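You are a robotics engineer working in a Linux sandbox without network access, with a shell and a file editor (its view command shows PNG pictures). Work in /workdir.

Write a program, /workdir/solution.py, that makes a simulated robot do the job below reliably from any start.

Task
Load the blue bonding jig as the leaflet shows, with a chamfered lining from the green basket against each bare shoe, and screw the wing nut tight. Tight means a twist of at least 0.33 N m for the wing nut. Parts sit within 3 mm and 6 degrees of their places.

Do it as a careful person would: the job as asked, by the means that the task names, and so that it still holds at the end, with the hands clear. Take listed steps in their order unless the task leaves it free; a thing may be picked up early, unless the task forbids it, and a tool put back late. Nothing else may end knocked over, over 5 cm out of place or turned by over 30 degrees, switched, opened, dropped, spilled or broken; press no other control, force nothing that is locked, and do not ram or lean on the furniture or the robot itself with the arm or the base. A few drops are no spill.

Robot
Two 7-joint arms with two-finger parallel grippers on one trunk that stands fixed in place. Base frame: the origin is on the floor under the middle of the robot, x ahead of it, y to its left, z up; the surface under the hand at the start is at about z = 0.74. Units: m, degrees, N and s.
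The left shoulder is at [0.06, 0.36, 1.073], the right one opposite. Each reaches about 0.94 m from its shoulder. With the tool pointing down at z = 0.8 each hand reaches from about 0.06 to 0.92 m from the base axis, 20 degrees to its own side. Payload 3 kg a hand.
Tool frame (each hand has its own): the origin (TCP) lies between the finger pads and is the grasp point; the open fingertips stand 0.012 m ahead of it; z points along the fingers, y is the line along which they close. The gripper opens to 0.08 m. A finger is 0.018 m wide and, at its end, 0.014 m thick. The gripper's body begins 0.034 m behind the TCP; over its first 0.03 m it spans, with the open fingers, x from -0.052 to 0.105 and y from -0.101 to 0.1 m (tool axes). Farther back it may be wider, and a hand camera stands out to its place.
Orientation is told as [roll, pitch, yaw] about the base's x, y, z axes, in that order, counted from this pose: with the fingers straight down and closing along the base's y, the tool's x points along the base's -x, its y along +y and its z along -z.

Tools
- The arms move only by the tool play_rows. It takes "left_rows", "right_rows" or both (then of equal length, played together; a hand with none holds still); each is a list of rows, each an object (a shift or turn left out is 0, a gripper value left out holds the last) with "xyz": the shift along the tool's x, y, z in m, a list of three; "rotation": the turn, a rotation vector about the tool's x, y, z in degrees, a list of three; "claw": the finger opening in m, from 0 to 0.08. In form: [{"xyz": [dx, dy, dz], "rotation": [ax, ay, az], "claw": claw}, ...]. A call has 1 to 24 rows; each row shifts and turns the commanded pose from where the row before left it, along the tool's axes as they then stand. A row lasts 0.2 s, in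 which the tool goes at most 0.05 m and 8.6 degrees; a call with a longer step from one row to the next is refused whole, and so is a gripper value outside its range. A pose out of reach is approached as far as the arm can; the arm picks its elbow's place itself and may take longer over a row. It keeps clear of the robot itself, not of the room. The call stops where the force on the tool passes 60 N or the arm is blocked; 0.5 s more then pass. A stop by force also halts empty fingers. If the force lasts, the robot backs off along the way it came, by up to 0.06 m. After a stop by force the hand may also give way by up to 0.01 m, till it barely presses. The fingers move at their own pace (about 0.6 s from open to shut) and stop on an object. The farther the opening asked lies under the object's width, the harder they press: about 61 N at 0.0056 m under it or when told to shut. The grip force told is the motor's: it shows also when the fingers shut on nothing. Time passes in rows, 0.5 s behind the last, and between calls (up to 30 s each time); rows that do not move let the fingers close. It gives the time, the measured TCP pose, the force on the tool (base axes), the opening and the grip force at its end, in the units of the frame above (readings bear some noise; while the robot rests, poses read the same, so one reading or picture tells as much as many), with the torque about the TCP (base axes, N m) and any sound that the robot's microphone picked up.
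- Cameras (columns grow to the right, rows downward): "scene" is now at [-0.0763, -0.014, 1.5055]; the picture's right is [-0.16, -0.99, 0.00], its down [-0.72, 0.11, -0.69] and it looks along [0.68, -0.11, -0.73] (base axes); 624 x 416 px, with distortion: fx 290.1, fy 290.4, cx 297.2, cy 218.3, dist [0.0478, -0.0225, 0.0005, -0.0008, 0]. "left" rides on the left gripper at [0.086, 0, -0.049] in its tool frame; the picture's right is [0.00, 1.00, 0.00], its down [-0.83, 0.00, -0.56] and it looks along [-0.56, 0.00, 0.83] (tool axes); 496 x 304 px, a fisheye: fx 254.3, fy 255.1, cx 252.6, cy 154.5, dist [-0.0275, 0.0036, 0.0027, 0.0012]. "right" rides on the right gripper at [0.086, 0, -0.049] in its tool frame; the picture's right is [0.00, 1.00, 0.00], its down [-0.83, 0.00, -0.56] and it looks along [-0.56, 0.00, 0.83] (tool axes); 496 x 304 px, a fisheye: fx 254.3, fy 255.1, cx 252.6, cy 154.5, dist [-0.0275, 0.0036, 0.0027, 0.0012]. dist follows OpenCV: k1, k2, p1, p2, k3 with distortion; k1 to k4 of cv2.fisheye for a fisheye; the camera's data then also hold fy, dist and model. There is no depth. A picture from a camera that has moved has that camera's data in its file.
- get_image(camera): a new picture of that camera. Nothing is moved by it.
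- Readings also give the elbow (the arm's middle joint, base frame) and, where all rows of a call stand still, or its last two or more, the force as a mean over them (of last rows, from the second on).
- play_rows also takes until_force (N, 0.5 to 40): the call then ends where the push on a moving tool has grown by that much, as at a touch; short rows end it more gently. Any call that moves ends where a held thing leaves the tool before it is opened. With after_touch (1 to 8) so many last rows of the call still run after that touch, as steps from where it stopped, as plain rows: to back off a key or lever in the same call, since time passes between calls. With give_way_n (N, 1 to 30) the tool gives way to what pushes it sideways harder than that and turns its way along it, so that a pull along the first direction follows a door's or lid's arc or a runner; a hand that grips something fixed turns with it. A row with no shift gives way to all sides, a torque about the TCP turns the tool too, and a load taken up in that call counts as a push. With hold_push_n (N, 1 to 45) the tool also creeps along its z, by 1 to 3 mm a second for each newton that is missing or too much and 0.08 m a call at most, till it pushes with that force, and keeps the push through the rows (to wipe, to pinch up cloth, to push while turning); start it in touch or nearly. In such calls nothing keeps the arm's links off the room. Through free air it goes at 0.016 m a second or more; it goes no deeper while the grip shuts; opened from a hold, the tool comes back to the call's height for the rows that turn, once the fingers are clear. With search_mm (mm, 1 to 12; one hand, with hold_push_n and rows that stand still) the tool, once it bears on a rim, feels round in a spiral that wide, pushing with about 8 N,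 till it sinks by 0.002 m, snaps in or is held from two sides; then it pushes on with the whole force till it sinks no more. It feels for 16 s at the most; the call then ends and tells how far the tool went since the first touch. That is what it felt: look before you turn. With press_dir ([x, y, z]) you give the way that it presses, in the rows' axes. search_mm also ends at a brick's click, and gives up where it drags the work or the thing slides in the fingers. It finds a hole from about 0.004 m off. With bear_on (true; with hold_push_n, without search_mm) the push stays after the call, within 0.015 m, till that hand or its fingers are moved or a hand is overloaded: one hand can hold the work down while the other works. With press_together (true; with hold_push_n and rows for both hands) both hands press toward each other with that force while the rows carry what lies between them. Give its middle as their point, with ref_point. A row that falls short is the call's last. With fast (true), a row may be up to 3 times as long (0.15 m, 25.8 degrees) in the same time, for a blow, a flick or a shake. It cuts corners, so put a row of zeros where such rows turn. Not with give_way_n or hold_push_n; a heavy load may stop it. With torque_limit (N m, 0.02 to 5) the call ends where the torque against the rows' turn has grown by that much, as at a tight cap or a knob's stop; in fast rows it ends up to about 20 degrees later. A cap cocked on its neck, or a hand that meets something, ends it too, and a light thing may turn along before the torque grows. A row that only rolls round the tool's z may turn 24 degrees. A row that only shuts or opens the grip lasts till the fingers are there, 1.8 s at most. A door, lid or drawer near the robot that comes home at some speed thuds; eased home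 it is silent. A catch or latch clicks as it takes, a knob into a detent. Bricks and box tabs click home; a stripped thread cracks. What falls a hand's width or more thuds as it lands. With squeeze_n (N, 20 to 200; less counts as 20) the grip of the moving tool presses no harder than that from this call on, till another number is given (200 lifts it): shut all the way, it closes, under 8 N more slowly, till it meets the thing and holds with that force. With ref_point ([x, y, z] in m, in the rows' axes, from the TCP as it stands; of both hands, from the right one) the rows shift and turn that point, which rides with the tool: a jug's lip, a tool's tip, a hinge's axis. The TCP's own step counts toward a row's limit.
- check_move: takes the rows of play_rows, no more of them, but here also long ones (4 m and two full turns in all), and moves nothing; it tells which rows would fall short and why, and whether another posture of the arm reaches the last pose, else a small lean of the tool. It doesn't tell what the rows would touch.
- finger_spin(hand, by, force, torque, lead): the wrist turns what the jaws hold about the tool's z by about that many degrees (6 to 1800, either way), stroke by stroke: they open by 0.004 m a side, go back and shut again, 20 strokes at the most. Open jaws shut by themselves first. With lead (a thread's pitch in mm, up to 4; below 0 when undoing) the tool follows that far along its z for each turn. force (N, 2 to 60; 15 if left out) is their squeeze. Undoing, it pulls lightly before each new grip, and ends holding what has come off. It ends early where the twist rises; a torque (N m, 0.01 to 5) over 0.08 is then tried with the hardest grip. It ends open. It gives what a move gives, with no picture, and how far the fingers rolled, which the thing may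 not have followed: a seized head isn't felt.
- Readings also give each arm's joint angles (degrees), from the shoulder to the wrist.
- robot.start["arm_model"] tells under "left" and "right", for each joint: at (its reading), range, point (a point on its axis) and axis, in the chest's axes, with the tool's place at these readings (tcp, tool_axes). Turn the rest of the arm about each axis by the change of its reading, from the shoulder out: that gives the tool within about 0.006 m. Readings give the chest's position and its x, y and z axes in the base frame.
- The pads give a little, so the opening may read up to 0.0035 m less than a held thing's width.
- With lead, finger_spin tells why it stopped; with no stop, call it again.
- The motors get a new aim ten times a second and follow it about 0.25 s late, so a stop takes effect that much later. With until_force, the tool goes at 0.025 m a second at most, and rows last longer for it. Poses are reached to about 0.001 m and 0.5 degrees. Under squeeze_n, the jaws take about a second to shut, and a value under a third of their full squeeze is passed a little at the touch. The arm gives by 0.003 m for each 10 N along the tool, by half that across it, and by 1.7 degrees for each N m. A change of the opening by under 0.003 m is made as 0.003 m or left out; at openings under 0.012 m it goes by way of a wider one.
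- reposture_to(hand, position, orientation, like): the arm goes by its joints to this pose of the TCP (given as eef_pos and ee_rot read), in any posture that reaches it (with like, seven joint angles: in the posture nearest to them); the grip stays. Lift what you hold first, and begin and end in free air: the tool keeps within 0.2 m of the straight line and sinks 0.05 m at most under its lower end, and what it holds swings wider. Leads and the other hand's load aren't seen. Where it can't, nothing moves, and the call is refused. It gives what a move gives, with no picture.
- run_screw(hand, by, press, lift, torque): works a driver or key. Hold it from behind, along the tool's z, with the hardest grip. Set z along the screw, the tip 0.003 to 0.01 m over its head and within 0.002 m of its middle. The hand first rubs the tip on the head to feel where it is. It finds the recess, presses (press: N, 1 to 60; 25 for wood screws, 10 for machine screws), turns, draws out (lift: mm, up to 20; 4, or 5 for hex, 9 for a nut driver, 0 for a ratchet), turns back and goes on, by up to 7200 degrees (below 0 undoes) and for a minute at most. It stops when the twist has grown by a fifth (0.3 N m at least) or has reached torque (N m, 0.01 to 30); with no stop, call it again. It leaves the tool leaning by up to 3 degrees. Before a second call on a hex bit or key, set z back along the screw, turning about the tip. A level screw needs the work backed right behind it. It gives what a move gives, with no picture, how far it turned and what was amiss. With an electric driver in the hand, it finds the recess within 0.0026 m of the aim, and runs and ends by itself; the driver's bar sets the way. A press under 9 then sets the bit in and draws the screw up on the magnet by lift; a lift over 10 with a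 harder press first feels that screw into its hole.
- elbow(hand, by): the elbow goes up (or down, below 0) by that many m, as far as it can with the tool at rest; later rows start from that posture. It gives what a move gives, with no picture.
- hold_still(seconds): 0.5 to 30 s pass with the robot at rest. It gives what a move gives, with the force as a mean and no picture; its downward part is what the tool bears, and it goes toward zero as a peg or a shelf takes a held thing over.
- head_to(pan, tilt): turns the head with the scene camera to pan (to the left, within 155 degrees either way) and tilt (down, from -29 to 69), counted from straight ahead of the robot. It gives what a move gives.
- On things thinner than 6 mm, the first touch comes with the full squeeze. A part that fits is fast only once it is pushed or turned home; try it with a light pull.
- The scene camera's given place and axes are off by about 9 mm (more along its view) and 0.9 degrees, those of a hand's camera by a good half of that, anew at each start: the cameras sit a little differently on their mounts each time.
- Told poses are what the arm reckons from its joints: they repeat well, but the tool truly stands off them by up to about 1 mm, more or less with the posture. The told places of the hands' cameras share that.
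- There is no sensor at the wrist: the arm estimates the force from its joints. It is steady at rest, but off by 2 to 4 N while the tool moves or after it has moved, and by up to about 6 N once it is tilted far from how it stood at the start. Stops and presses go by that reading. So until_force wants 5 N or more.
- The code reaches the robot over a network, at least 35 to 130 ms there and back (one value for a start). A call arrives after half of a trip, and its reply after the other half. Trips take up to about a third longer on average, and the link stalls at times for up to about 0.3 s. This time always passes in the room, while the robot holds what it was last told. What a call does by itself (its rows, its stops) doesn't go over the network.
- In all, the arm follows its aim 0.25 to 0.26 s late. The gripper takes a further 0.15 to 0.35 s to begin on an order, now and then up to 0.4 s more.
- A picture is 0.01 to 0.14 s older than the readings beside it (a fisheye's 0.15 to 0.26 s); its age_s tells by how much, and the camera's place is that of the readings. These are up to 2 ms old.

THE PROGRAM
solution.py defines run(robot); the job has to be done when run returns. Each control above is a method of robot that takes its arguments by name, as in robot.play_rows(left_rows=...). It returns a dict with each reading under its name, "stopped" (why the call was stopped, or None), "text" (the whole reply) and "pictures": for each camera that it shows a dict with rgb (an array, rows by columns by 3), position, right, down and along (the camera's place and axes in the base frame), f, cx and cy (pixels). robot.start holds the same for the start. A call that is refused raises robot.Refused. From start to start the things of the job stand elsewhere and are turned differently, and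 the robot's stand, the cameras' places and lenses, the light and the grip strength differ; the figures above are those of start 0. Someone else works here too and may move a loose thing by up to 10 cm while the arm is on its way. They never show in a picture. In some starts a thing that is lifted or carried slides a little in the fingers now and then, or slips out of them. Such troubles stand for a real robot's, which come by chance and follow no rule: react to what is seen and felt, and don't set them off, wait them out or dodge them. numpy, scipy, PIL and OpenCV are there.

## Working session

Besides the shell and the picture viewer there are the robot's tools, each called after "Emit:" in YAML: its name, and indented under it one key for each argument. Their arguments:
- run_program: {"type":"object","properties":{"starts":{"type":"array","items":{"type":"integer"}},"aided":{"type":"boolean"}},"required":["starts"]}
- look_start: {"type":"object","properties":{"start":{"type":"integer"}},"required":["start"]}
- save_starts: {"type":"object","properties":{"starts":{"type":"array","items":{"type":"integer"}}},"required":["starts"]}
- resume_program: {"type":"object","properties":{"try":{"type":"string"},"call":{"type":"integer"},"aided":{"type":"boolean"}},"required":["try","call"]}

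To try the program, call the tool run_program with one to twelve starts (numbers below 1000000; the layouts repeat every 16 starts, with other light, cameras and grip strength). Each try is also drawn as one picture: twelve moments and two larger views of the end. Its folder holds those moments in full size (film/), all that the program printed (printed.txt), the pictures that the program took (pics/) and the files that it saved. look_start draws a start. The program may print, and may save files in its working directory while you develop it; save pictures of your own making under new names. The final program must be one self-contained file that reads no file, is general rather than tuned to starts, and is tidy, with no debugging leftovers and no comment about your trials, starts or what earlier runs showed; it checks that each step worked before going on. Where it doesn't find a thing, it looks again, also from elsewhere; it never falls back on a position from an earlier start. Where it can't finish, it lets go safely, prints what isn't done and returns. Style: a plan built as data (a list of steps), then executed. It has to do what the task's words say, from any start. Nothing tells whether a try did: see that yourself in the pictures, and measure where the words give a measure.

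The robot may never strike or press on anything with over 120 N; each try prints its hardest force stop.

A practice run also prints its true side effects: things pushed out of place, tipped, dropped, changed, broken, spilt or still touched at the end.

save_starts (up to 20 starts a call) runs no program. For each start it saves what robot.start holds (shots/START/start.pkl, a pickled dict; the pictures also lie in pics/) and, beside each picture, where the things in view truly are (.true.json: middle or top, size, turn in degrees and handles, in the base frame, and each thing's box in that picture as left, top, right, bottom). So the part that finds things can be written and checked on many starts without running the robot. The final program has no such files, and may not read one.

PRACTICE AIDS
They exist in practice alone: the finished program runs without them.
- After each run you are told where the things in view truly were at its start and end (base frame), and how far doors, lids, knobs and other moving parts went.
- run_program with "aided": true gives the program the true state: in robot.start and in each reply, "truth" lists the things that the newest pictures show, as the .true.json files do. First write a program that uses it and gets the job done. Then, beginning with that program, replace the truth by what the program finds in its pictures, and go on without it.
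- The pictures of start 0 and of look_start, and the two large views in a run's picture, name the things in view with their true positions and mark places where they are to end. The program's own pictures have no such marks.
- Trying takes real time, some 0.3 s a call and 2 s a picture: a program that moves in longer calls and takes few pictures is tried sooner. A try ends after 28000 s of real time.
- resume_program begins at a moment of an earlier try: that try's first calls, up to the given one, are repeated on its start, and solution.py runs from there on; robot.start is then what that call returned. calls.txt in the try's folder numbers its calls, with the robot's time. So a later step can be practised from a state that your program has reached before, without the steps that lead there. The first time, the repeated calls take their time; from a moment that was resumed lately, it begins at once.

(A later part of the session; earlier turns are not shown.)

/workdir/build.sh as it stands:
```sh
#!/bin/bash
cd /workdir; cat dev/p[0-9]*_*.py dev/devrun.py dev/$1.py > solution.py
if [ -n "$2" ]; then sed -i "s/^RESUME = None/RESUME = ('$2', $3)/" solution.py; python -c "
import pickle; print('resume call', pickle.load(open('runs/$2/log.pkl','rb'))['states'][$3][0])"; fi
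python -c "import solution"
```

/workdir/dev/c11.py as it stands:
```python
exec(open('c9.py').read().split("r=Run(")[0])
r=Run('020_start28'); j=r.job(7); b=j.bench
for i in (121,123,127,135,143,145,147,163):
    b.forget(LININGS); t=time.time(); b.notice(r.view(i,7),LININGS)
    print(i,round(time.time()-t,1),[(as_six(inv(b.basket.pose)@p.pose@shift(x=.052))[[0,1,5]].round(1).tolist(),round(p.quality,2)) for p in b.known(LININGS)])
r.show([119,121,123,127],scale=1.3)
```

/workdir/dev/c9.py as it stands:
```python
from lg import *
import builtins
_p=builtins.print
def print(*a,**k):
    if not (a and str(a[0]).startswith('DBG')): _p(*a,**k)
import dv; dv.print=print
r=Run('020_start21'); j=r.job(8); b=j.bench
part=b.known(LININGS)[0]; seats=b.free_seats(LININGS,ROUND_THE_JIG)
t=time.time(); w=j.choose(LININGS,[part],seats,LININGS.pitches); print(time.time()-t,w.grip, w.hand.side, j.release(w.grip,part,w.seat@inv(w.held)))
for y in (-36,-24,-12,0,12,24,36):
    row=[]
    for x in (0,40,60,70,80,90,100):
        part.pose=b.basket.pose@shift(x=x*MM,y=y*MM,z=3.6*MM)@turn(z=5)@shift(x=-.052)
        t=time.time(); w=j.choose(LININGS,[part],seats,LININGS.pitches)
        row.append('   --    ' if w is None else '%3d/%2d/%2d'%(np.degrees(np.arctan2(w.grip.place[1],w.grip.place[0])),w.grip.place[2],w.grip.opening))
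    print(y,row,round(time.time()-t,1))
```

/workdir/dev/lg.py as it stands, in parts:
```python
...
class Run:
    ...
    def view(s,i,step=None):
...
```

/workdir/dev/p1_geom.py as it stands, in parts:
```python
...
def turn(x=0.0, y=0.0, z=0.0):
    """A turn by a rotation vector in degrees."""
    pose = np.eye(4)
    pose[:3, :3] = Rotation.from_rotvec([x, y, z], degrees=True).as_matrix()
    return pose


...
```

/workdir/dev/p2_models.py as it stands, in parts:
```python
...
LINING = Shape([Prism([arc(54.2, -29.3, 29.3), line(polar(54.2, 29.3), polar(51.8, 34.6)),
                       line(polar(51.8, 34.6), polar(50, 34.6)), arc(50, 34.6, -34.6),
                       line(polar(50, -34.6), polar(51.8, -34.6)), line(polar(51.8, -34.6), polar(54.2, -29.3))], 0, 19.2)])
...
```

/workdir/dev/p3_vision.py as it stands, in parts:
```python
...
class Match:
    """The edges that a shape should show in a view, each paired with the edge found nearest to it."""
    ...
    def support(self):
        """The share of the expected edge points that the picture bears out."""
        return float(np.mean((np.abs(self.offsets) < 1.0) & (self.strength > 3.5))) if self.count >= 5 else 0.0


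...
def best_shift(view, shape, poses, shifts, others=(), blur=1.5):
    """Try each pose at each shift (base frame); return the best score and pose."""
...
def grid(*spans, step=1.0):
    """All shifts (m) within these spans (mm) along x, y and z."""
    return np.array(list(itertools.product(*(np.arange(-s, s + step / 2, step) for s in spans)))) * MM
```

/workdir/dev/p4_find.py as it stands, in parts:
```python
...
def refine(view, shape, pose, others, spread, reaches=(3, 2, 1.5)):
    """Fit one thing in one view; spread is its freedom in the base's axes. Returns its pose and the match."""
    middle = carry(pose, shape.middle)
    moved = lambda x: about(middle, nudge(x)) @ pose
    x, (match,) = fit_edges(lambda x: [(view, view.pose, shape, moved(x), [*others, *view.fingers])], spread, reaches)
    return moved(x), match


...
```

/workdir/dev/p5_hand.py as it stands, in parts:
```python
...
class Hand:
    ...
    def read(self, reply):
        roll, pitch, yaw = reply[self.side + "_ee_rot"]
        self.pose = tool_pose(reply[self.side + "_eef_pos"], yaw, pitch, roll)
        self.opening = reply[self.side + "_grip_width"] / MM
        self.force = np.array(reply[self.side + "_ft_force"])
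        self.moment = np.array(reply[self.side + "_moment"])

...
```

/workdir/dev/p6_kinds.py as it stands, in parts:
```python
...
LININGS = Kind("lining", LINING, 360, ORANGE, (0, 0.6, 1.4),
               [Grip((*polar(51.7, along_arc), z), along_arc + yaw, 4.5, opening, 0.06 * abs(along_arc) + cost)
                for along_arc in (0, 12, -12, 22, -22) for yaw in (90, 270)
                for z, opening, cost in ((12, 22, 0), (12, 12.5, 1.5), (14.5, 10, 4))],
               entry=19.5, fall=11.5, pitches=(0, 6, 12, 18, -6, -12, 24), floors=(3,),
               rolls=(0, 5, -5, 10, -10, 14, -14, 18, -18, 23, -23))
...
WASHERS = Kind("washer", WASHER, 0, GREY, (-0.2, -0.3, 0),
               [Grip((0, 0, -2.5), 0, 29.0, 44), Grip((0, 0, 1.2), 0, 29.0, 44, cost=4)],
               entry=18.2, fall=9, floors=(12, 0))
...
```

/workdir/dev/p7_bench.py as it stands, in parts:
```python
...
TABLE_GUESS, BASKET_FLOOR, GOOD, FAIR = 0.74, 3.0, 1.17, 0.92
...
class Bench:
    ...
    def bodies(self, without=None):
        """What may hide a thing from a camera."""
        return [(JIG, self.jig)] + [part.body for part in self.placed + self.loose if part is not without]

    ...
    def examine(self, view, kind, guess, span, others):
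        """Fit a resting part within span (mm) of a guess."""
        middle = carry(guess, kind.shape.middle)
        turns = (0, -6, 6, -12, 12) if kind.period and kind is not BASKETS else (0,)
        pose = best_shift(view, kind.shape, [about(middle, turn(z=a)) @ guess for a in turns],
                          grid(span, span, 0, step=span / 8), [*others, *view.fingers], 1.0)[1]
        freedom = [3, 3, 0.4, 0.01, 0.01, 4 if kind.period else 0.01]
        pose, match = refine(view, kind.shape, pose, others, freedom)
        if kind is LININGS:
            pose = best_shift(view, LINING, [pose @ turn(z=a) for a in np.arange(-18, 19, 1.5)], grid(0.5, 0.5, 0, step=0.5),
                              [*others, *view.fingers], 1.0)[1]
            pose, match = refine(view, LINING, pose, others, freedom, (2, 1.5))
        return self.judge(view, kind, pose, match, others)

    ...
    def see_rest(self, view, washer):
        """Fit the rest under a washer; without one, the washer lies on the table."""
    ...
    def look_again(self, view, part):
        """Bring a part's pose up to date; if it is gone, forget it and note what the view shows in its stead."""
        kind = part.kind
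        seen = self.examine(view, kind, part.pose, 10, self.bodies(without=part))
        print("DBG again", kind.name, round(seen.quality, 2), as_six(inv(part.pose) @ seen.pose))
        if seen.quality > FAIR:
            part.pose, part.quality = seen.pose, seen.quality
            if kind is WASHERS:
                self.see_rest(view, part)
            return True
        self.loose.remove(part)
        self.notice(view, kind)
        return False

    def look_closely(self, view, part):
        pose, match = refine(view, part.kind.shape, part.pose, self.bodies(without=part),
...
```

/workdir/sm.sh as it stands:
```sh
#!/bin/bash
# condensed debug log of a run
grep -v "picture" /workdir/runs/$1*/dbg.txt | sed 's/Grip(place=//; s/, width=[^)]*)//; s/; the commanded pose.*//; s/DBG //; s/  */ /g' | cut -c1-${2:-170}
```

View /workdir/v/a.png

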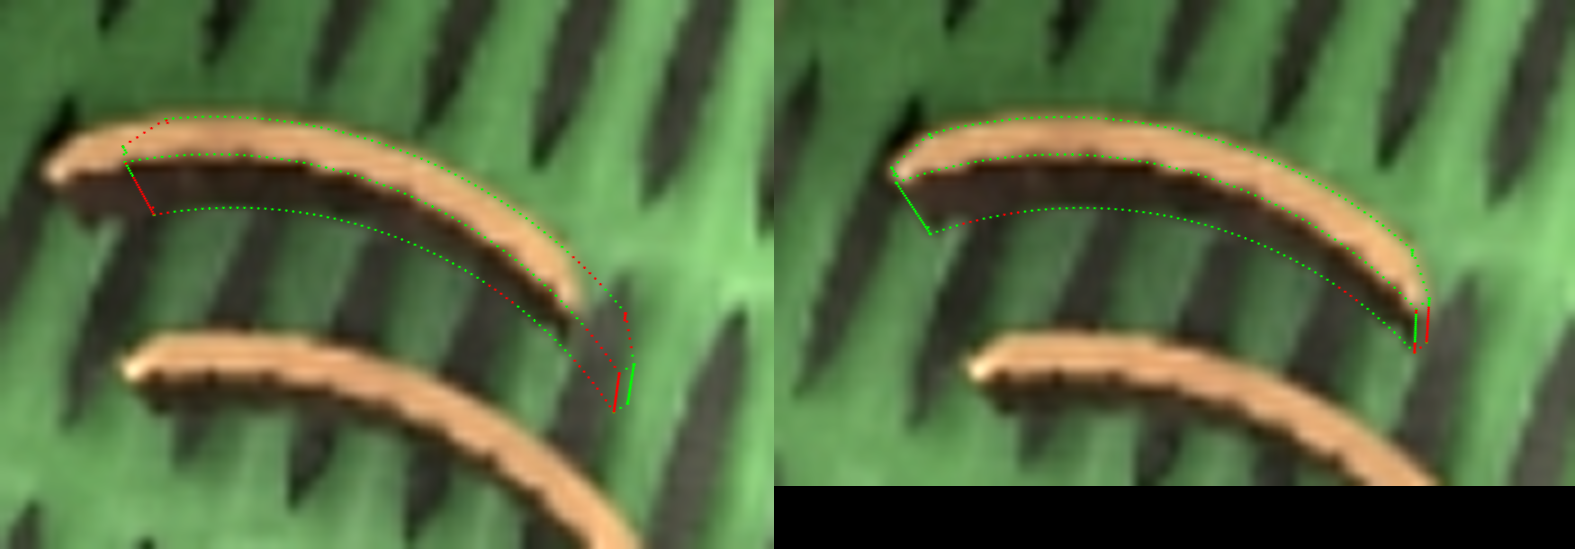

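```bash
cd /workdir/dev; python3 - <<'E'
s=open('p7_bench.py').read()
s=s.replace('''        if kind is LININGS:
            pose = best_shift(view, LINING, [pose @ turn(z=a) for a in np.arange(-18, 19, 1.5)], grid(0.5, 0.5, 0, step=0.5),
                              [*others, *view.fingers], 1.0)[1]
            pose, match = refine(view, LINING, pose, others, freedom, (2, 1.5))
''','''        if kind is LININGS and match.support() > 0.5:
            slid = max((pose @ turn(z=along_arc) for along_arc in np.arange(-18, 19, 1.5)),
                       key=lambda slid: Match(view, view.pose, LINING, slid, [*others, *view.fingers], 2.0).support())
            pose, match = refine(view, LINING, slid, others, freedom, (2, 1.5))
''')
s=s.replace('''            if kind is WASHERS:
                self.see_rest(view, part)
            return True
''','''            if kind is WASHERS:
                self.see_rest(view, part)
            for other in self.loose:
                if other is not part and np.linalg.norm(other.middle - part.middle) < 0.05:
                    seen = self.examine(view, other.kind, other.pose, 6, self.bodies(without=other))
                    other.pose = seen.pose if seen.quality > GOOD else other.pose
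            return True
''')
open('p7_bench.py','w').write(s)
E
python3 c11.py; cd ..; ./build.sh t3
```

```text
121 2.1 [([-50.7, -5.3, -5.0], np.float64(2.09)), ([3.3, 6.4, 6.1], np.float64(2.05))]
123 2.0 [([-51.6, -4.5, -5.2], np.float64(2.09)), ([-29.7, 13.1, 4.8], np.float64(2.05))]
127 2.1 [([-52.1, -5.6, -4.6], np.float64(1.9)), ([-30.3, 12.2, 5.6], np.float64(1.89))]
135 2.2 [([-52.0, -4.9, -4.8], np.float64(1.91)), ([-30.0, 12.8, 5.3], np.float64(1.91))]
143 2.3 [([-51.7, -5.3, -4.1], np.float64(1.91)), ([-29.9, 12.4, 4.7], np.float64(1.89))]
145 2.1 [([-52.6, -5.1, -5.3], np.float64(2.05)), ([-30.5, 12.7, 5.0], np.float64(1.97))]
147 1.9 [([-52.6, -5.0, -5.0], np.float64(2.03))]
163 2.0 [([-53.4, -5.4, -5.1], np.float64(2.06)), ([-34.2, 12.3, 5.6], np.float64(1.87))]
```

Emit:
run_program:
  starts: [21,28,23,24,26,27,29,31,19]

```text
start 21: the program ran to its end; ended at 935 s after 434 calls; force stops 0; side effects: none; picture: runs/021_start21/film.png
truly, at the start (base frame, m): clamp ring middle [0.711, -0.201, 0.752], turned 86.0 degrees; spreader cone middle [0.575, -0.163, 0.758], turned -96.0 degrees; chamfered lining middle [0.506, 0.184, 0.758], turned -4.0 degrees; bare clutch shoe middle [0.45, -0.087, 0.755], turned 121.0 degrees; chamfered lining middle [0.561, 0.196, 0.758], turned 3.0 degrees; bare clutch shoe middle [0.45, -0.169, 0.755], turned -60.0 degrees; chamfered lining middle [0.616, 0.187, 0.758], turned 10.0 degrees; bare clutch shoe middle [0.476, -0.27, 0.755], turned 147.0 degrees; thick washer middle [0.422, -0.005, 0.759], turned 111.0 degrees; wing nut middle [0.667, 0.021, 0.756], turned -47.0 degrees; green basket middle [0.563, 0.191, 0.783], turned 2.0 degrees; red-taped bundle middle [0.601,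 -0.333, 0.755], turned 85.0 degrees; washer rest middle [0.422, -0.005, 0.751], turned -69.0 degrees; blue-taped bundle middle [0.727, -0.371, 0.755], turned -93.0 degrees
truly, at the end (base frame, m): clamp ring middle [0.711, -0.201, 0.752], turned 86.0 degrees; spreader cone middle [0.575, -0.163, 0.758], turned -96.0 degrees; chamfered lining middle [0.506, 0.184, 0.758], turned -4.0 degrees; bare clutch shoe middle [0.586, 0.048, 0.769], turned 66.0 degrees; chamfered lining middle [0.561, 0.196, 0.758], turned 3.0 degrees; bare clutch shoe middle [0.592, -0.007, 0.769], turned -54.0 degrees; chamfered lining middle [0.616, 0.187, 0.758], turned 10.0 degrees; bare clutch shoe middle [0.52, -0.217, 0.761], turned -106.0 degrees; thick washer middle [0.422, -0.005, 0.759], turned 111.0 degrees; wing nut middle [0.667, 0.021, 0.756], turned -47.0 degrees; brown mailer front wall middle [0.505, -0.633, 0.746], turned to 0.0 degrees (shut 90.0, open 0.0); brown mailer right front ear middle [0.519, -0.751, 0.746], turned to -0.0 degrees (shut 90.0, open 0.0); brown mailer left front ear middle [0.493, -0.514, 0.746], turned to -0.0 degrees (shut 90.0, open 0.0); brown mailer middle [0.591, -0.623, 0.746], turned -84.0 degrees
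truly, parts that move: brown mailer front wall turns from 90 (shut) to 0 (open) degrees: 0 at the start, 0 to 0 on the way, 0 at the end; brown mailer right front ear turns from 90 (shut) to 0 (open) degrees: -0 at the start, -0 to -0 on the way, -0 at the end; brown mailer left front ear turns from 90 (shut) to 0 (open) degrees: -0 at the start, -0 to -0 on the way, -0 at the end; brown mailer left inner wall turns from 90 (shut) to 0 (open) degrees: 0 at the start, 0 to 0 on the way, 0 at the end; brown mailer left wall top turns from 90 (shut) to 0 (open) degrees: 0 at the start, 0 to 0 on the way, 0 at the end; brown mailer left outer wall turns from 90 (shut) to 0 (open) degrees: 0 at the start, 0 to 0 on the way, 0 at the end; brown mailer left back ear turns from 90 (shut) to 0 (open) degrees: 0 at the start, 0 to 0 on the way, 0 at the end; brown mailer left lid wing turns from 90 (shut) to 0 (open) degrees: 0 at the start, 0 to 0 on the way, 0 at the end
Trouble: the right arm was held up: stopped in row 9 (right hand): the held thing left the tool; the commanded pose is now the measured one.
Trouble: no shoe was found.
Trouble: no shoe was found.
Trouble: no shoe was found.
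Trouble: no shoe was found.
Trouble: no shoe was found.
Trouble: no shoe was found.
Trouble: no shoe was found.
NOT DONE put the third shoe on its pins

start 28: the program ran to its end; ended at 512 s after 288 calls; force stops 0; side effects: none; picture: runs/021_start28/film.png
truly, at the start (base frame, m): clamp ring middle [0.849, -0.159, 0.747], turned 142.0 degrees; spreader cone middle [0.823, 0.045, 0.753], turned 136.0 degrees; chamfered lining middle [0.486, 0.118, 0.753], turned 23.0 degrees; bare clutch shoe middle [0.679, -0.168, 0.75], turned 91.0 degrees; chamfered lining middle [0.53, 0.153, 0.753], turned 30.0 degrees; bare clutch shoe middle [0.658, -0.273, 0.75], turned 21.0 degrees; chamfered lining middle [0.583, 0.171, 0.753], turned 37.0 degrees; bare clutch shoe middle [0.772, -0.363, 0.75], turned 130.0 degrees; thick washer middle [0.542, -0.077, 0.754], turned 156.0 degrees; wing nut middle [0.799, -0.052, 0.751], turned -91.0 degrees; washer rest middle [0.542, -0.077, 0.746], turned -24.0 degrees; green basket middle [0.534, 0.15, 0.778], turned 29.0 degrees; red-taped bundle middle [0.871, -0.315, 0.75], turned -62.0 degrees; leaflet middle [0.91, 0.191, 0.873], turned -47.0 degrees
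truly, at the end (base frame, m): clamp ring middle [0.655, -0.041, 0.761], turned 121.0 degrees; spreader cone middle [0.655, -0.041, 0.774], turned 25.0 degrees; chamfered lining middle [0.646, 0.005, 0.764], turned 101.0 degrees; bare clutch shoe middle [0.65, -0.009, 0.764], turned 100.0 degrees; chamfered lining middle [0.699, -0.057, 0.764], turned -19.0 degrees; bare clutch shoe middle [0.685, -0.052, 0.764], turned -20.0 degrees; chamfered lining middle [0.62, -0.071, 0.764], turned -140.0 degrees; bare clutch shoe middle [0.631, -0.062, 0.764], turned -140.0 degrees; thick washer middle [0.655, -0.042, 0.789], turned -113.0 degrees; wing nut middle [0.655, -0.041, 0.802], turned 4.0 degrees; door middle [0.491, 0.98, 0.999], turned to 0.0 degrees (shut 0.0, open 100.0); door lever middle [0.675, 0.758, 1.021], turned to -0.0 degrees (shut 0.0, open 40.0)
truly, parts that move: door turns from 0 (shut) to 100 (open) degrees: 0 at the start, 0 to 0 on the way, 0 at the end; door lever turns from 0 (shut) to 40 (open) degrees: -0 at the start, -0 to -0 on the way, -0 at the end; brown mailer left inner wall turns from 90 (shut) to 0 (open) degrees: 0 at the start, 0 to 0 on the way, 0 at the end; brown mailer left wall top turns from 90 (shut) to 0 (open) degrees: 0 at the start, 0 to 0 on the way, 0 at the end; brown mailer left back ear turns from 90 (shut) to 0 (open) degrees: 0 at the start, 0 to 0 on the way, 0 at the end; brown mailer left front ear turns from 90 (shut) to 0 (open) degrees: -0 at the start, -0 to -0 on the way, -0 at the end; brown mailer left outer wall turns from 90 (shut) to 0 (open) degrees: 0 at the start, 0 to 0 on the way, 0 at the end
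ALL DONE

start 23: the program ran to its end; ended at 1054 s after 482 calls; force stops 0; side effects: none; picture: runs/021_start23/film.png
truly, at the start (base frame, m): clamp ring middle [0.817, -0.136, 0.739], turned 133.0 degrees; spreader cone middle [0.751, 0.139, 0.745], turned -49.0 degrees; chamfered lining middle [0.457, 0.086, 0.745], turned 48.0 degrees; bare clutch shoe middle [0.62, -0.201, 0.742], turned 69.0 degrees; chamfered lining middle [0.482, 0.137, 0.745], turned 55.0 degrees; bare clutch shoe middle [0.683, -0.173, 0.742], turned 49.0 degrees; chamfered lining middle [0.522, 0.175, 0.745], turned 62.0 degrees; bare clutch shoe middle [0.69, -0.278, 0.742], turned -175.0 degrees; thick washer middle [0.524, -0.101, 0.746], turned 155.0 degrees; wing nut middle [0.752, 0.002, 0.743], turned 146.0 degrees; green basket middle [0.487, 0.135, 0.77], turned 54.0 degrees; washer rest middle [0.524, -0.101, 0.738], turned -25.0 degrees; red-taped bundle middle [0.893, -0.268, 0.742], turned 125.0 degrees; leaflet middle [0.918, 0.208, 0.865], turned -40.0 degrees
truly, at the end (base frame, m): clamp ring middle [0.817, -0.136, 0.739], turned 133.0 degrees; spreader cone middle [0.751, 0.139, 0.745], turned -49.0 degrees; chamfered lining middle [0.457, 0.086, 0.745], turned 48.0 degrees; bare clutch shoe middle [0.595, -0.157, 0.748], turned 114.0 degrees; chamfered lining middle [0.482, 0.137, 0.745], turned 55.0 degrees; bare clutch shoe middle [0.637, 0.014, 0.756], turned 107.0 degrees; chamfered lining middle [0.522, 0.175, 0.745], turned 62.0 degrees; bare clutch shoe middle [0.623, -0.041, 0.756], turned -134.0 degrees; thick washer middle [0.524, -0.101, 0.746], turned 155.0 degrees; wing nut middle [0.752, 0.002, 0.743], turned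 146.0 degrees; door lever middle [0.576, 0.78, 1.013], turned to -0.0 degrees (shut 0.0, open 40.0); door middle [0.367, 0.979, 0.991], turned to 0.0 degrees (shut 0.0, open 100.0)
truly, parts that move: door lever turns from 0 (shut) to 40 (open) degrees: -0 at the start, -0 to -0 on the way, -0 at the end; door turns from 0 (shut) to 100 (open) degrees: 0 at the start, 0 to 0 on the way, 0 at the end; brown mailer left inner wall turns from 90 (shut) to 0 (open) degrees: 0 at the start, 0 to 0 on the way, 0 at the end; brown mailer left wall top turns from 90 (shut) to 0 (open) degrees: 0 at the start, 0 to 0 on the way, 0 at the end; brown mailer left outer wall turns from 90 (shut) to 0 (open) degrees: 0 at the start, 0 to 0 on the way, 0 at the end; brown mailer left front ear turns from 90 (shut) to 0 (open) degrees: -0 at the start, -0 to -0 on the way, -0 at the end; brown mailer front wall turns from 90 (shut) to 0 (open) degrees: 0 at the start, 0 to 0 on the way, 0 at the end; brown mailer left back ear turns from 90 (shut) to 0 (open) degrees: 0 at the start, 0 to 0 on the way, 0 at the end
Trouble: the right arm was held up: stopped in row 13 (right hand): the held thing left the tool; the commanded pose is now the measured one.
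Trouble: no shoe was found.
Trouble: no shoe was found.
Trouble: no shoe was found.
Trouble: no shoe was found.
Trouble: no shoe was found.
Trouble: no shoe was found.
Trouble: the right arm was held up: the arm fell short.
Trouble: the right arm was held up: the arm fell short.
NOT DONE put the third shoe on its pins

start 24: the program ran to its end; ended at 503 s after 292 calls; force stops 0; side effects: none; picture: runs/021_start24/film.png
truly, at the start (base frame, m): clamp ring middle [0.798, -0.065, 0.75], turned 128.0 degrees; spreader cone middle [0.657, 0.084, 0.756], turned 135.0 degrees; chamfered lining middle [0.435, 0.09, 0.756], turned 40.0 degrees; bare clutch shoe middle [0.592, -0.189, 0.753], turned 94.0 degrees; chamfered lining middle [0.466, 0.137, 0.756], turned 47.0 degrees; bare clutch shoe middle [0.781, -0.218, 0.753], turned -46.0 degrees; chamfered lining middle [0.512, 0.169, 0.756], turned 54.0 degrees; bare clutch shoe middle [0.669, -0.246, 0.753], turned -101.0 degrees; thick washer middle [0.516, -0.065, 0.757], turned 131.0 degrees; wing nut middle [0.731, 0.041, 0.755], turned 124.0 degrees; green basket middle [0.471, 0.134, 0.781], turned 46.0 degrees; washer rest middle [0.516, -0.065, 0.749], turned -49.0 degrees; leaflet middle [0.8, 0.264, 0.876], turned -38.0 degrees
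truly, at the end (base frame, m): clamp ring middle [0.622, -0.034, 0.764], turned 143.0 degrees; spreader cone middle [0.657, 0.084, 0.756], turned 135.0 degrees; chamfered lining middle [0.588, -0.067, 0.767], turned -134.0 degrees; bare clutch shoe middle [0.614, -0.002, 0.767], turned 103.0 degrees; chamfered lining middle [0.668, -0.047, 0.767], turned -15.0 degrees; bare clutch shoe middle [0.654, -0.043, 0.767], turned -16.0 degrees; chamfered lining middle [0.536, 0.172, 0.753], turned -172.0 degrees; bare clutch shoe middle [0.599, -0.056, 0.767], turned -137.0 degrees; thick washer middle [0.516, -0.065, 0.757], turned 131.0 degrees; wing nut middle [0.731, 0.041, 0.755], turned 124.0 degrees; door lever middle [0.59, 0.765, 1.024], turned to -0.0 degrees (shut 0.0, open 40.0); door middle [0.391, 0.974, 1.002], turned to 0.0 degrees (shut 0.0, open 100.0)
truly, parts that move: door lever turns from 0 (shut) to 40 (open) degrees: -0 at the start, -0 to -0 on the way, -0 at the end; door turns from 0 (shut) to 100 (open) degrees: 0 at the start, 0 to 0 on the way, 0 at the end; brown mailer left inner wall turns from 90 (shut) to 0 (open) degrees: 0 at the start, 0 to 0 on the way, 0 at the end; brown mailer left wall top turns from 90 (shut) to 0 (open) degrees: 0 at the start, 0 to 0 on the way, 0 at the end; brown mailer left outer wall turns from 90 (shut) to 0 (open) degrees: 0 at the start, 0 to 0 on the way, 0 at the end; brown mailer left back ear turns from 90 (shut) to 0 (open) degrees: 0 at the start, 0 to 0 on the way, 0 at the end
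Trouble: the right arm was held up: stopped in row 4 (right hand): the held thing left the tool; the commanded pose is now the measured one.
Trouble: the right arm was held up: stopped in row 6 (right hand): the held thing left the tool; the commanded pose is now the measured one.
Trouble: the lining does not go onto its seat.
Trouble: the fingers met something at the lining.
Trouble: the fingers met something at the lining.
Trouble: the fingers met something at the lining.
Trouble: the fingers met something at the lining.
Trouble: the fingers met something at the lining.
Trouble: the fingers met something at the lining.
Trouble: the fingers met something at the lining.
NOT DONE stand the third lining between a shoe and the ring

start 26: the program ran to its end; ended at 688 s after 327 calls; force stops 0; side effects: none; picture: runs/021_start26/film.png
truly, at the start (base frame, m): clamp ring middle [0.836, 0.004, 0.754], turned 121.0 degrees; spreader cone middle [0.695, 0.203, 0.761], turned 85.0 degrees; chamfered lining middle [0.472, 0.215, 0.76], turned 39.0 degrees; bare clutch shoe middle [0.531, 0.042, 0.757], turned 138.0 degrees; chamfered lining middle [0.504, 0.261, 0.76], turned 46.0 degrees; bare clutch shoe middle [0.683, -0.037, 0.757], turned -51.0 degrees; chamfered lining middle [0.55, 0.293, 0.76], turned 53.0 degrees; bare clutch shoe middle [0.753, -0.162, 0.757], turned 33.0 degrees; thick washer middle [0.567, -0.012, 0.761], turned 126.0 degrees; wing nut middle [0.768, 0.114, 0.759], turned -40.0 degrees; green basket middle [0.508, 0.259, 0.785], turned 45.0 degrees; washer rest middle [0.567, -0.012, 0.753], turned -54.0 degrees
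truly, at the end (base frame, m): clamp ring middle [0.656, 0.1, 0.768], turned 93.0 degrees; spreader cone middle [0.657, 0.101, 0.781], turned 72.0 degrees; chamfered lining middle [0.622, 0.066, 0.771], turned -134.0 degrees; bare clutch shoe middle [0.688, 0.092, 0.771], turned -13.0 degrees; chamfered lining middle [0.702, 0.089, 0.771], turned -14.0 degrees; bare clutch shoe middle [0.634, 0.077, 0.771], turned -132.0 degrees; chamfered lining middle [0.642, 0.146, 0.771], turned 107.0 degrees; bare clutch shoe middle [0.647, 0.132, 0.771], turned 107.0 degrees; thick washer middle [0.656, 0.1, 0.796], turned 128.0 degrees; wing nut middle [0.768, 0.114, 0.759], turned -40.0 degrees; door lever middle [0.577, 0.896, 1.028], turned to -0.0 degrees (shut 0.0, open 40.0); door middle [0.367, 1.093, 1.006], turned to 0.0 degrees (shut 0.0, open 100.0)
truly, parts that move: door lever turns from 0 (shut) to 40 (open) degrees: -0 at the start, -0 to -0 on the way, -0 at the end; door turns from 0 (shut) to 100 (open) degrees: 0 at the start, 0 to 0 on the way, 0 at the end; brown mailer left inner wall turns from 90 (shut) to 0 (open) degrees: 0 at the start, 0 to 0 on the way, 0 at the end; brown mailer left wall top turns from 90 (shut) to 0 (open) degrees: 0 at the start, 0 to 0 on the way, 0 at the end; brown mailer left front ear turns from 90 (shut) to 0 (open) degrees: -0 at the start, -0 to -0 on the way, -0 at the end; brown mailer left outer wall turns from 90 (shut) to 0 (open) degrees: 0 at the start, 0 to 0 on the way, 0 at the end
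Trouble: the right camera does not make out the jig.
Trouble: the right camera does not make out the jig.
Trouble: the right camera does not make out the jig.
Trouble: the right camera does not make out the jig.
Trouble: no hand can bring the wing nut to its seat.
Trouble: no hand can bring the wing nut to its seat.
Trouble: no hand can bring the wing nut to its seat.
Trouble: no hand can bring the wing nut to its seat.
Trouble: no hand can bring the wing nut to its seat.
Trouble: no hand can bring the wing nut to its seat.
Trouble: no hand can bring the wing nut to its seat.
Trouble: no hand can bring the wing nut to its seat.
NOT DONE start the wing nut on its thread

start 27: the program ran to its end; ended at 528 s after 284 calls; force stops 0; side effects: none; picture: runs/021_start27/film.png
truly, at the start (base frame, m): clamp ring middle [0.775, -0.111, 0.738], turned 28.0 degrees; spreader cone middle [0.656, 0.119, 0.744], turned -133.0 degrees; chamfered lining middle [0.382, 0.129, 0.744], turned 30.0 degrees; bare clutch shoe middle [0.594, -0.13, 0.741], turned 67.0 degrees; chamfered lining middle [0.42, 0.17, 0.744], turned 37.0 degrees; bare clutch shoe middle [0.667, -0.199, 0.741], turned 37.0 degrees; chamfered lining middle [0.471, 0.194, 0.744], turned 44.0 degrees; bare clutch shoe middle [0.689, -0.339, 0.741], turned -129.0 degrees; thick washer middle [0.444, -0.034, 0.745], turned 160.0 degrees; wing nut middle [0.664, -0.065, 0.742], turned 30.0 degrees; green basket middle [0.425, 0.167, 0.769], turned 36.0 degrees; washer rest middle [0.444, -0.034, 0.737], turned -20.0 degrees; red-taped bundle middle [0.793, -0.265, 0.741], turned 117.0 degrees; leaflet middle [0.858, 0.169, 0.864], turned -50.0 degrees
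truly, at the end (base frame, m): clamp ring middle [0.583, 0.017, 0.752], turned 47.0 degrees; spreader cone middle [0.583, 0.017, 0.765], turned -64.0 degrees; chamfered lining middle [0.576, 0.063, 0.755], turned 98.0 degrees; bare clutch shoe middle [0.578, 0.049, 0.755], turned 99.0 degrees; chamfered lining middle [0.627, 0.001, 0.755], turned -22.0 degrees; bare clutch shoe middle [0.613, 0.006, 0.755], turned -22.0 degrees; chamfered lining middle [0.546, -0.012, 0.755], turned -142.0 degrees; bare clutch shoe middle [0.557, -0.003, 0.755], turned -142.0 degrees; thick washer middle [0.582, 0.017, 0.78], turned 109.0 degrees; wing nut middle [0.582, 0.017, 0.793], turned 94.0 degrees; door lever middle [0.622, 0.816, 1.012], turned to -0.0 degrees (shut 0.0, open 40.0); door middle [0.442, 1.042, 0.99], turned to 0.0 degrees (shut 0.0, open 100.0)
truly, parts that move: door lever turns from 0 (shut) to 40 (open) degrees: -0 at the start, -0 to -0 on the way, -0 at the end; door turns from 0 (shut) to 100 (open) degrees: 0 at the start, 0 to 0 on the way, 0 at the end; brown mailer left inner wall turns from 90 (shut) to 0 (open) degrees: 0 at the start, 0 to 0 on the way, 0 at the end; brown mailer left wall top turns from 90 (shut) to 0 (open) degrees: 0 at the start, 0 to 0 on the way, 0 at the end; brown mailer left front ear turns from 90 (shut) to 0 (open) degrees: -0 at the start, -0 to -0 on the way, -0 at the end; brown mailer left outer wall turns from 90 (shut) to 0 (open) degrees: 0 at the start, 0 to 0 on the way, 0 at the end; brown mailer left back ear turns from 90 (shut) to 0 (open) degrees: 0 at the start, 0 to 0 on the way, 0 at the end
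ALL DONE

start 29: the program ran to its end; ended at 621 s after 327 calls; force stops 0; side effects: none; picture: runs/021_start29/film.png
truly, at the start (base frame, m): clamp ring middle [0.836, -0.004, 0.752], turned -117.0 degrees; spreader cone middle [0.659, 0.195, 0.759], turned 93.0 degrees; chamfered lining middle [0.391, 0.173, 0.758], turned 41.0 degrees; bare clutch shoe middle [0.649, -0.043, 0.755], turned 115.0 degrees; chamfered lining middle [0.421, 0.22, 0.758], turned 48.0 degrees; bare clutch shoe middle [0.698, -0.12, 0.755], turned -42.0 degrees; chamfered lining middle [0.465, 0.254, 0.758], turned 55.0 degrees; bare clutch shoe middle [0.766, -0.158, 0.755], turned -41.0 degrees; thick washer middle [0.496, 0.045, 0.759], turned 129.0 degrees; wing nut middle [0.735, 0.135, 0.757], turned 8.0 degrees; green basket middle [0.425, 0.218, 0.783], turned 47.0 degrees; leaflet middle [0.928, 0.28, 0.878], turned -45.0 degrees
truly, at the end (base frame, m): clamp ring middle [0.636, 0.078, 0.766], turned -173.0 degrees; spreader cone middle [0.635, 0.078, 0.779], turned 81.0 degrees; chamfered lining middle [0.62, 0.122, 0.769], turned 109.0 degrees; bare clutch shoe middle [0.626, 0.109, 0.769], turned 109.0 degrees; chamfered lining middle [0.604, 0.043, 0.769], turned -130.0 degrees; bare clutch shoe middle [0.667, 0.07, 0.769], turned -12.0 degrees; chamfered lining middle [0.681, 0.067, 0.769], turned -13.0 degrees; bare clutch shoe middle [0.614, 0.054, 0.769], turned -132.0 degrees; thick washer middle [0.636, 0.077, 0.794], turned -109.0 degrees; wing nut middle [0.635, 0.078, 0.808], turned 22.0 degrees; door lever middle [0.546, 0.872, 1.026], turned to -0.0 degrees (shut 0.0, open 40.0); door middle [0.332, 1.067, 1.004],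 turned to 0.0 degrees (shut 0.0, open 100.0)
truly, parts that move: door lever turns from 0 (shut) to 40 (open) degrees: -0 at the start, -0 to -0 on the way, -0 at the end; door turns from 0 (shut) to 100 (open) degrees: 0 at the start, 0 to 0 on the way, 0 at the end; brown mailer left inner wall turns from 90 (shut) to 0 (open) degrees: 0 at the start, 0 to 0 on the way, 0 at the end; brown mailer left wall top turns from 90 (shut) to 0 (open) degrees: 0 at the start, 0 to 0 on the way, 0 at the end; brown mailer left outer wall turns from 90 (shut) to 0 (open) degrees: 0 at the start, 0 to 0 on the way, 0 at the end; brown mailer left front ear turns from 90 (shut) to 0 (open) degrees: -0 at the start, -0 to -0 on the way, -0 at the end; brown mailer left back ear turns from 90 (shut) to 0 (open) degrees: 0 at the start, 0 to 0 on the way, 0 at the end
Trouble: the lining does not go onto its seat.
ALL DONE

start 31: the program ran to its end; ended at 929 s after 438 calls; force stops 0; side effects: bj shoe on the floor; picture: runs/021_start31/film.png
truly, at the start (base frame, m): clamp ring middle [0.882, -0.054, 0.748], turned -66.0 degrees; spreader cone middle [0.727, 0.146, 0.754], turned 80.0 degrees; chamfered lining middle [0.454, 0.135, 0.754], turned 36.0 degrees; bare clutch shoe middle [0.707, -0.081, 0.751], turned -76.0 degrees; chamfered lining middle [0.489, 0.179, 0.754], turned 43.0 degrees; bare clutch shoe middle [0.629, -0.148, 0.751], turned 58.0 degrees; chamfered lining middle [0.537, 0.208, 0.754], turned 50.0 degrees; bare clutch shoe middle [0.776, -0.202, 0.751], turned -154.0 degrees; thick washer middle [0.548, -0.068, 0.755], turned 144.0 degrees; wing nut middle [0.792, 0.054, 0.752], turned -76.0 degrees; washer rest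 middle [0.548, -0.068, 0.747], turned -36.0 degrees; green basket middle [0.493, 0.177, 0.779], turned 42.0 degrees; red-taped bundle middle [0.901, -0.237, 0.761], turned -58.0 degrees; leaflet middle [0.822, 0.32, 0.874], turned -41.0 degrees
truly, at the end (base frame, m): clamp ring middle [0.882, -0.054, 0.748], turned -66.0 degrees; spreader cone middle [0.727, 0.146, 0.754], turned 80.0 degrees; chamfered lining middle [0.454, 0.135, 0.754], turned 36.0 degrees; bare clutch shoe middle [0.696, 0.013, 0.765], turned -16.0 degrees; chamfered lining middle [0.489, 0.179, 0.754], turned 43.0 degrees; bare clutch shoe middle [-0.079, -0.513, 0.017], turned -109.0 degrees; chamfered lining middle [0.537, 0.208, 0.754], turned 50.0 degrees; bare clutch shoe middle [0.642, -0.001, 0.765], turned -136.0 degrees; thick washer middle [0.548, -0.068, 0.755], turned 144.0 degrees; wing nut middle [0.792, 0.054, 0.752], turned -76.0 degrees; door lever middle [0.626, 0.821, 1.022], turned to -0.0 degrees (shut 0.0, open 40.0); door middle [0.426, 1.028, 1.0], turned to 0.0 degrees (shut 0.0, open 100.0)
truly, parts that move: door lever turns from 0 (shut) to 40 (open) degrees: -0 at the start, -0 to -0 on the way, -0 at the end; door turns from 0 (shut) to 100 (open) degrees: 0 at the start, 0 to 0 on the way, 0 at the end; brown mailer left inner wall turns from 90 (shut) to 0 (open) degrees: 0 at the start, 0 to 0 on the way, 0 at the end; brown mailer left wall top turns from 90 (shut) to 0 (open) degrees: 0 at the start, 0 to 0 on the way, 0 at the end; brown mailer left outer wall turns from 90 (shut) to 0 (open) degrees: 0 at the start, 0 to 0 on the way, 0 at the end; brown mailer left front ear turns from 90 (shut) to 0 (open) degrees: -0 at the start, -0 to -0 on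 the way, -0 at the end; brown mailer left back ear turns from 90 (shut) to 0 (open) degrees: 0 at the start, 0 to 0 on the way, 0 at the end
Trouble: the right arm was held up: stopped in row 4 (right hand): the held thing left the tool; the commanded pose is now the measured one.
Trouble: the right arm was held up: stopped in row 4 (right hand): the held thing left the tool; the commanded pose is now the measured one.
Trouble: no shoe was found.
Trouble: no shoe was found.
Trouble: no shoe was found.
Trouble: no shoe was found.
Trouble: no shoe was found.
Trouble: no shoe was found.
Trouble: no shoe was found.
Trouble: no shoe was found.
NOT DONE put the third shoe on its pins

start 19: the program ran to its end; ended at 532 s after 302 calls; force stops 0; side effects: none; picture: runs/021_start19/film.png
truly, at the start (base frame, m): clamp ring middle [0.567, -0.208, 0.748], turned 20.0 degrees; spreader cone middle [0.651, 0.012, 0.754], turned 90.0 degrees; chamfered lining middle [0.494, 0.207, 0.754], turned -22.0 degrees; bare clutch shoe middle [0.37, -0.127, 0.751], turned -116.0 degrees; chamfered lining middle [0.549, 0.201, 0.754], turned -15.0 degrees; bare clutch shoe middle [0.424, -0.226, 0.751], turned -96.0 degrees; chamfered lining middle [0.599, 0.176, 0.754], turned -8.0 degrees; bare clutch shoe middle [0.33, -0.221, 0.751], turned -162.0 degrees; thick washer middle [0.341, 0.021, 0.755], turned 89.0 degrees; wing nut middle [0.695, -0.064, 0.752], turned 39.0 degrees; green basket middle [0.549, 0.196, 0.779], turned -16.0 degrees; red-taped bundle middle [0.496, -0.36, 0.751], turned 79.0 degrees; washer rest middle [0.341, 0.021, 0.747], turned -91.0 degrees; leaflet middle [0.851, 0.004, 0.873], turned -87.0 degrees; blue-taped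 bundle middle [0.618, -0.41, 0.751], turned -99.0 degrees; brown mailer left inner wall middle [0.457, -0.461, 0.742], turned to 0.0 degrees (shut 90.0, open 0.0)
truly, at the end (base frame, m): clamp ring middle [0.502, -0.007, 0.762], turned 35.0 degrees; spreader cone middle [0.503, -0.008, 0.775], turned 61.0 degrees; chamfered lining middle [0.454, -0.007, 0.765], turned 180.0 degrees; bare clutch shoe middle [0.471, -0.007, 0.765], turned -180.0 degrees; chamfered lining middle [0.528, -0.048, 0.765], turned -58.0 degrees; bare clutch shoe middle [0.519, -0.035, 0.765], turned -59.0 degrees; chamfered lining middle [0.526, 0.033, 0.765], turned 59.0 degrees; bare clutch shoe middle [0.519, 0.021, 0.765], turned 61.0 degrees; thick washer middle [0.503, -0.007, 0.79], turned 74.0 degrees; wing nut middle [0.502, -0.007, 0.803], turned -179.0 degrees; brown mailer front wall middle [0.372, -0.649, 0.742], turned to 0.0 degrees (shut 90.0, open 0.0); brown mailer right front ear middle [0.374, -0.768, 0.742], turned to -0.0 degrees (shut 90.0, open 0.0); brown mailer left front ear middle [0.371, -0.53, 0.742], turned to -0.0 degrees (shut 90.0, open 0.0); brown mailer middle [0.459, -0.648, 0.742], turned -89.0 degrees; brown mailer right outer wall middle [0.46, -0.773, 0.742], turned to 0.0 degrees (shut 90.0, open 0.0); brown mailer left outer wall middle [0.457, -0.523, 0.742], turned to 0.0 degrees (shut 90.0, open 0.0)
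truly, parts that move: brown mailer left inner wall turns from 90 (shut) to 0 (open) degrees: 0 at the start, 0 to 0 on the way, 0 at the end; brown mailer front wall turns from 90 (shut) to 0 (open) degrees: 0 at the start, 0 to 0 on the way, 0 at the end; brown mailer right front ear turns from 90 (shut) to 0 (open) degrees: -0 at the start, -0 to -0 on the way, -0 at the end; brown mailer left front ear turns from 90 (shut) to 0 (open) degrees: -0 at the start, -0 to -0 on the way, -0 at the end; brown mailer right outer wall turns from 90 (shut) to 0 (open) degrees: 0 at the start, 0 to 0 on the way, 0 at the end; brown mailer left outer wall turns from 90 (shut) to 0 (open) degrees: 0 at the start, 0 to 0 on the way, 0 at the end; brown mailer left wall top turns from 90 (shut) to 0 (open) degrees: 0 at the start, 0 to 0 on the way, 0 at the end; brown mailer left lid wing turns from 90 (shut) to 0 (open) degrees: 0 at the start, 0 to 0 on the way, 0 at the end
Trouble: no hand can bring the washer to its seat.
ALL DONE
```

```bash
cd /workdir; for s in 21 23 31; do echo "#### $s"; ./sm.sh 021_start$s 200 | grep -v "^survey" | sed -n '/step 2/,$p' | grep -B7 -A3 "left the tool; \|stopped: .*left the tool" | head -40; done
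```

```text
#### 21
seated shoe 0.84 [-0.27 -0.04 0.33 0.25 -1.02 0.44] 1.0229281800337657 1.1314041741497691
== step 4 put the third shoe on its pins call 53 cpu 21
choose shoe 4.2 ('right', (30.3, 0, 10.5), yaw=0, 0)
again shoe 1.64 [-1.04 1.89 -0.17 -0. -0. 0.44]
close 0.89 557 [-0.14 0.01 -0.55 -0. -0. 0.41]
grasp off [-0.16 0.19 0.15 -0.1 0. -0.06] 0.0
width 76.6
 [64] stopped: stopped in row 9 (right hand): the held thing left the tool
Trouble: the right arm was held up: stopped in row 9 (right hand): the held thing left the tool
calibrated left 5 [-0.77 7.89 5.2 0.29 0.16 -0.23] [573.52 18.82 758.87 -0.07 0.02 6.39]
Trouble: no shoe was found.
#### 23
== step 2 put the first shoe on its pins call 19 cpu 17
choose shoe 0.4 ('right', (30.3, 0, 10.5), yaw=0, 0)
again shoe 1.6 [-0.37 -0.31 -0.08 -0. -0. 0.42]
close 0.9 557 [-0.16 0.6 -0.03 -0. 0. 0.08]
grasp off [-0.07 0.39 -0.45 -0.1 0.1 -0.17] 0.0
width 76.6
 [28] stopped: stopped in row 13 (right hand): the held thing left the tool
Trouble: the right arm was held up: stopped in row 13 (right hand): the held thing left the tool
calibrated left 5 [-0.43 0.2 2.75 -0.04 0.49 0.22] [645.64 -17.28 745.22 -0.28 0.09 46.48]
choose shoe 0.5 ('right', (30.3, 0, 10.5), yaw=0, 0)
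#### 31
== step 2 put the first shoe on its pins call 21 cpu 18
choose shoe 0.5 ('right', (30.3, 0, 10.5), yaw=0, 0)
again shoe 1.37 [-0.81 0.89 0.09 -0. -0. 0.05]
close 0.81 557 [ 0.11 -0.08 0.04 -0. -0. 0.01]
grasp off [-0.19 0.09 0.12 0.1 -0.1 0.13] 0.0
width 76.39999999999999
 [30] stopped: stopped in row 4 (right hand): the held thing left the tool
Trouble: the right arm was held up: stopped in row 4 (right hand): the held thing left the tool
choose shoe 0.6 ('right', (30.3, 0, 10.5), yaw=180, 0)
again shoe 1.26 [ 1.42 1.72 -0.2 -0. 0. 0.12]
--
choose shoe 0.8 ('right', (30.3, 0, 10.5), yaw=0, 0)
again shoe 0.39 [ 4.9 -8.21 0.01 0. 0. 5.56]
choose shoe 0.7 ('right', (30.3, 0, 10.5), yaw=0, 0)
again shoe 1.35 [-0.12 -0.74 0.06 0. -0. -0.08]
close 0.83 557 [-0.15 -0.33 -0.26 0. -0. -0.19]
grasp off [ 0.03 0.24 -0.27 0. 0.1 0.02] 0.0
width 76.39999999999999
 [64] stopped: stopped in row 4 (right hand): the held thing left the tool
Trouble: the right arm was held up: stopped in row 4 (right hand): the held thing left the tool
 [65] ['heard: thud, thud']
calibrated left 5 [ 0.3 -0.36 11.37 0.34 0.26 0.86] [665.04 21.41 754.94 -0.12 0.07 44.2 ]
```

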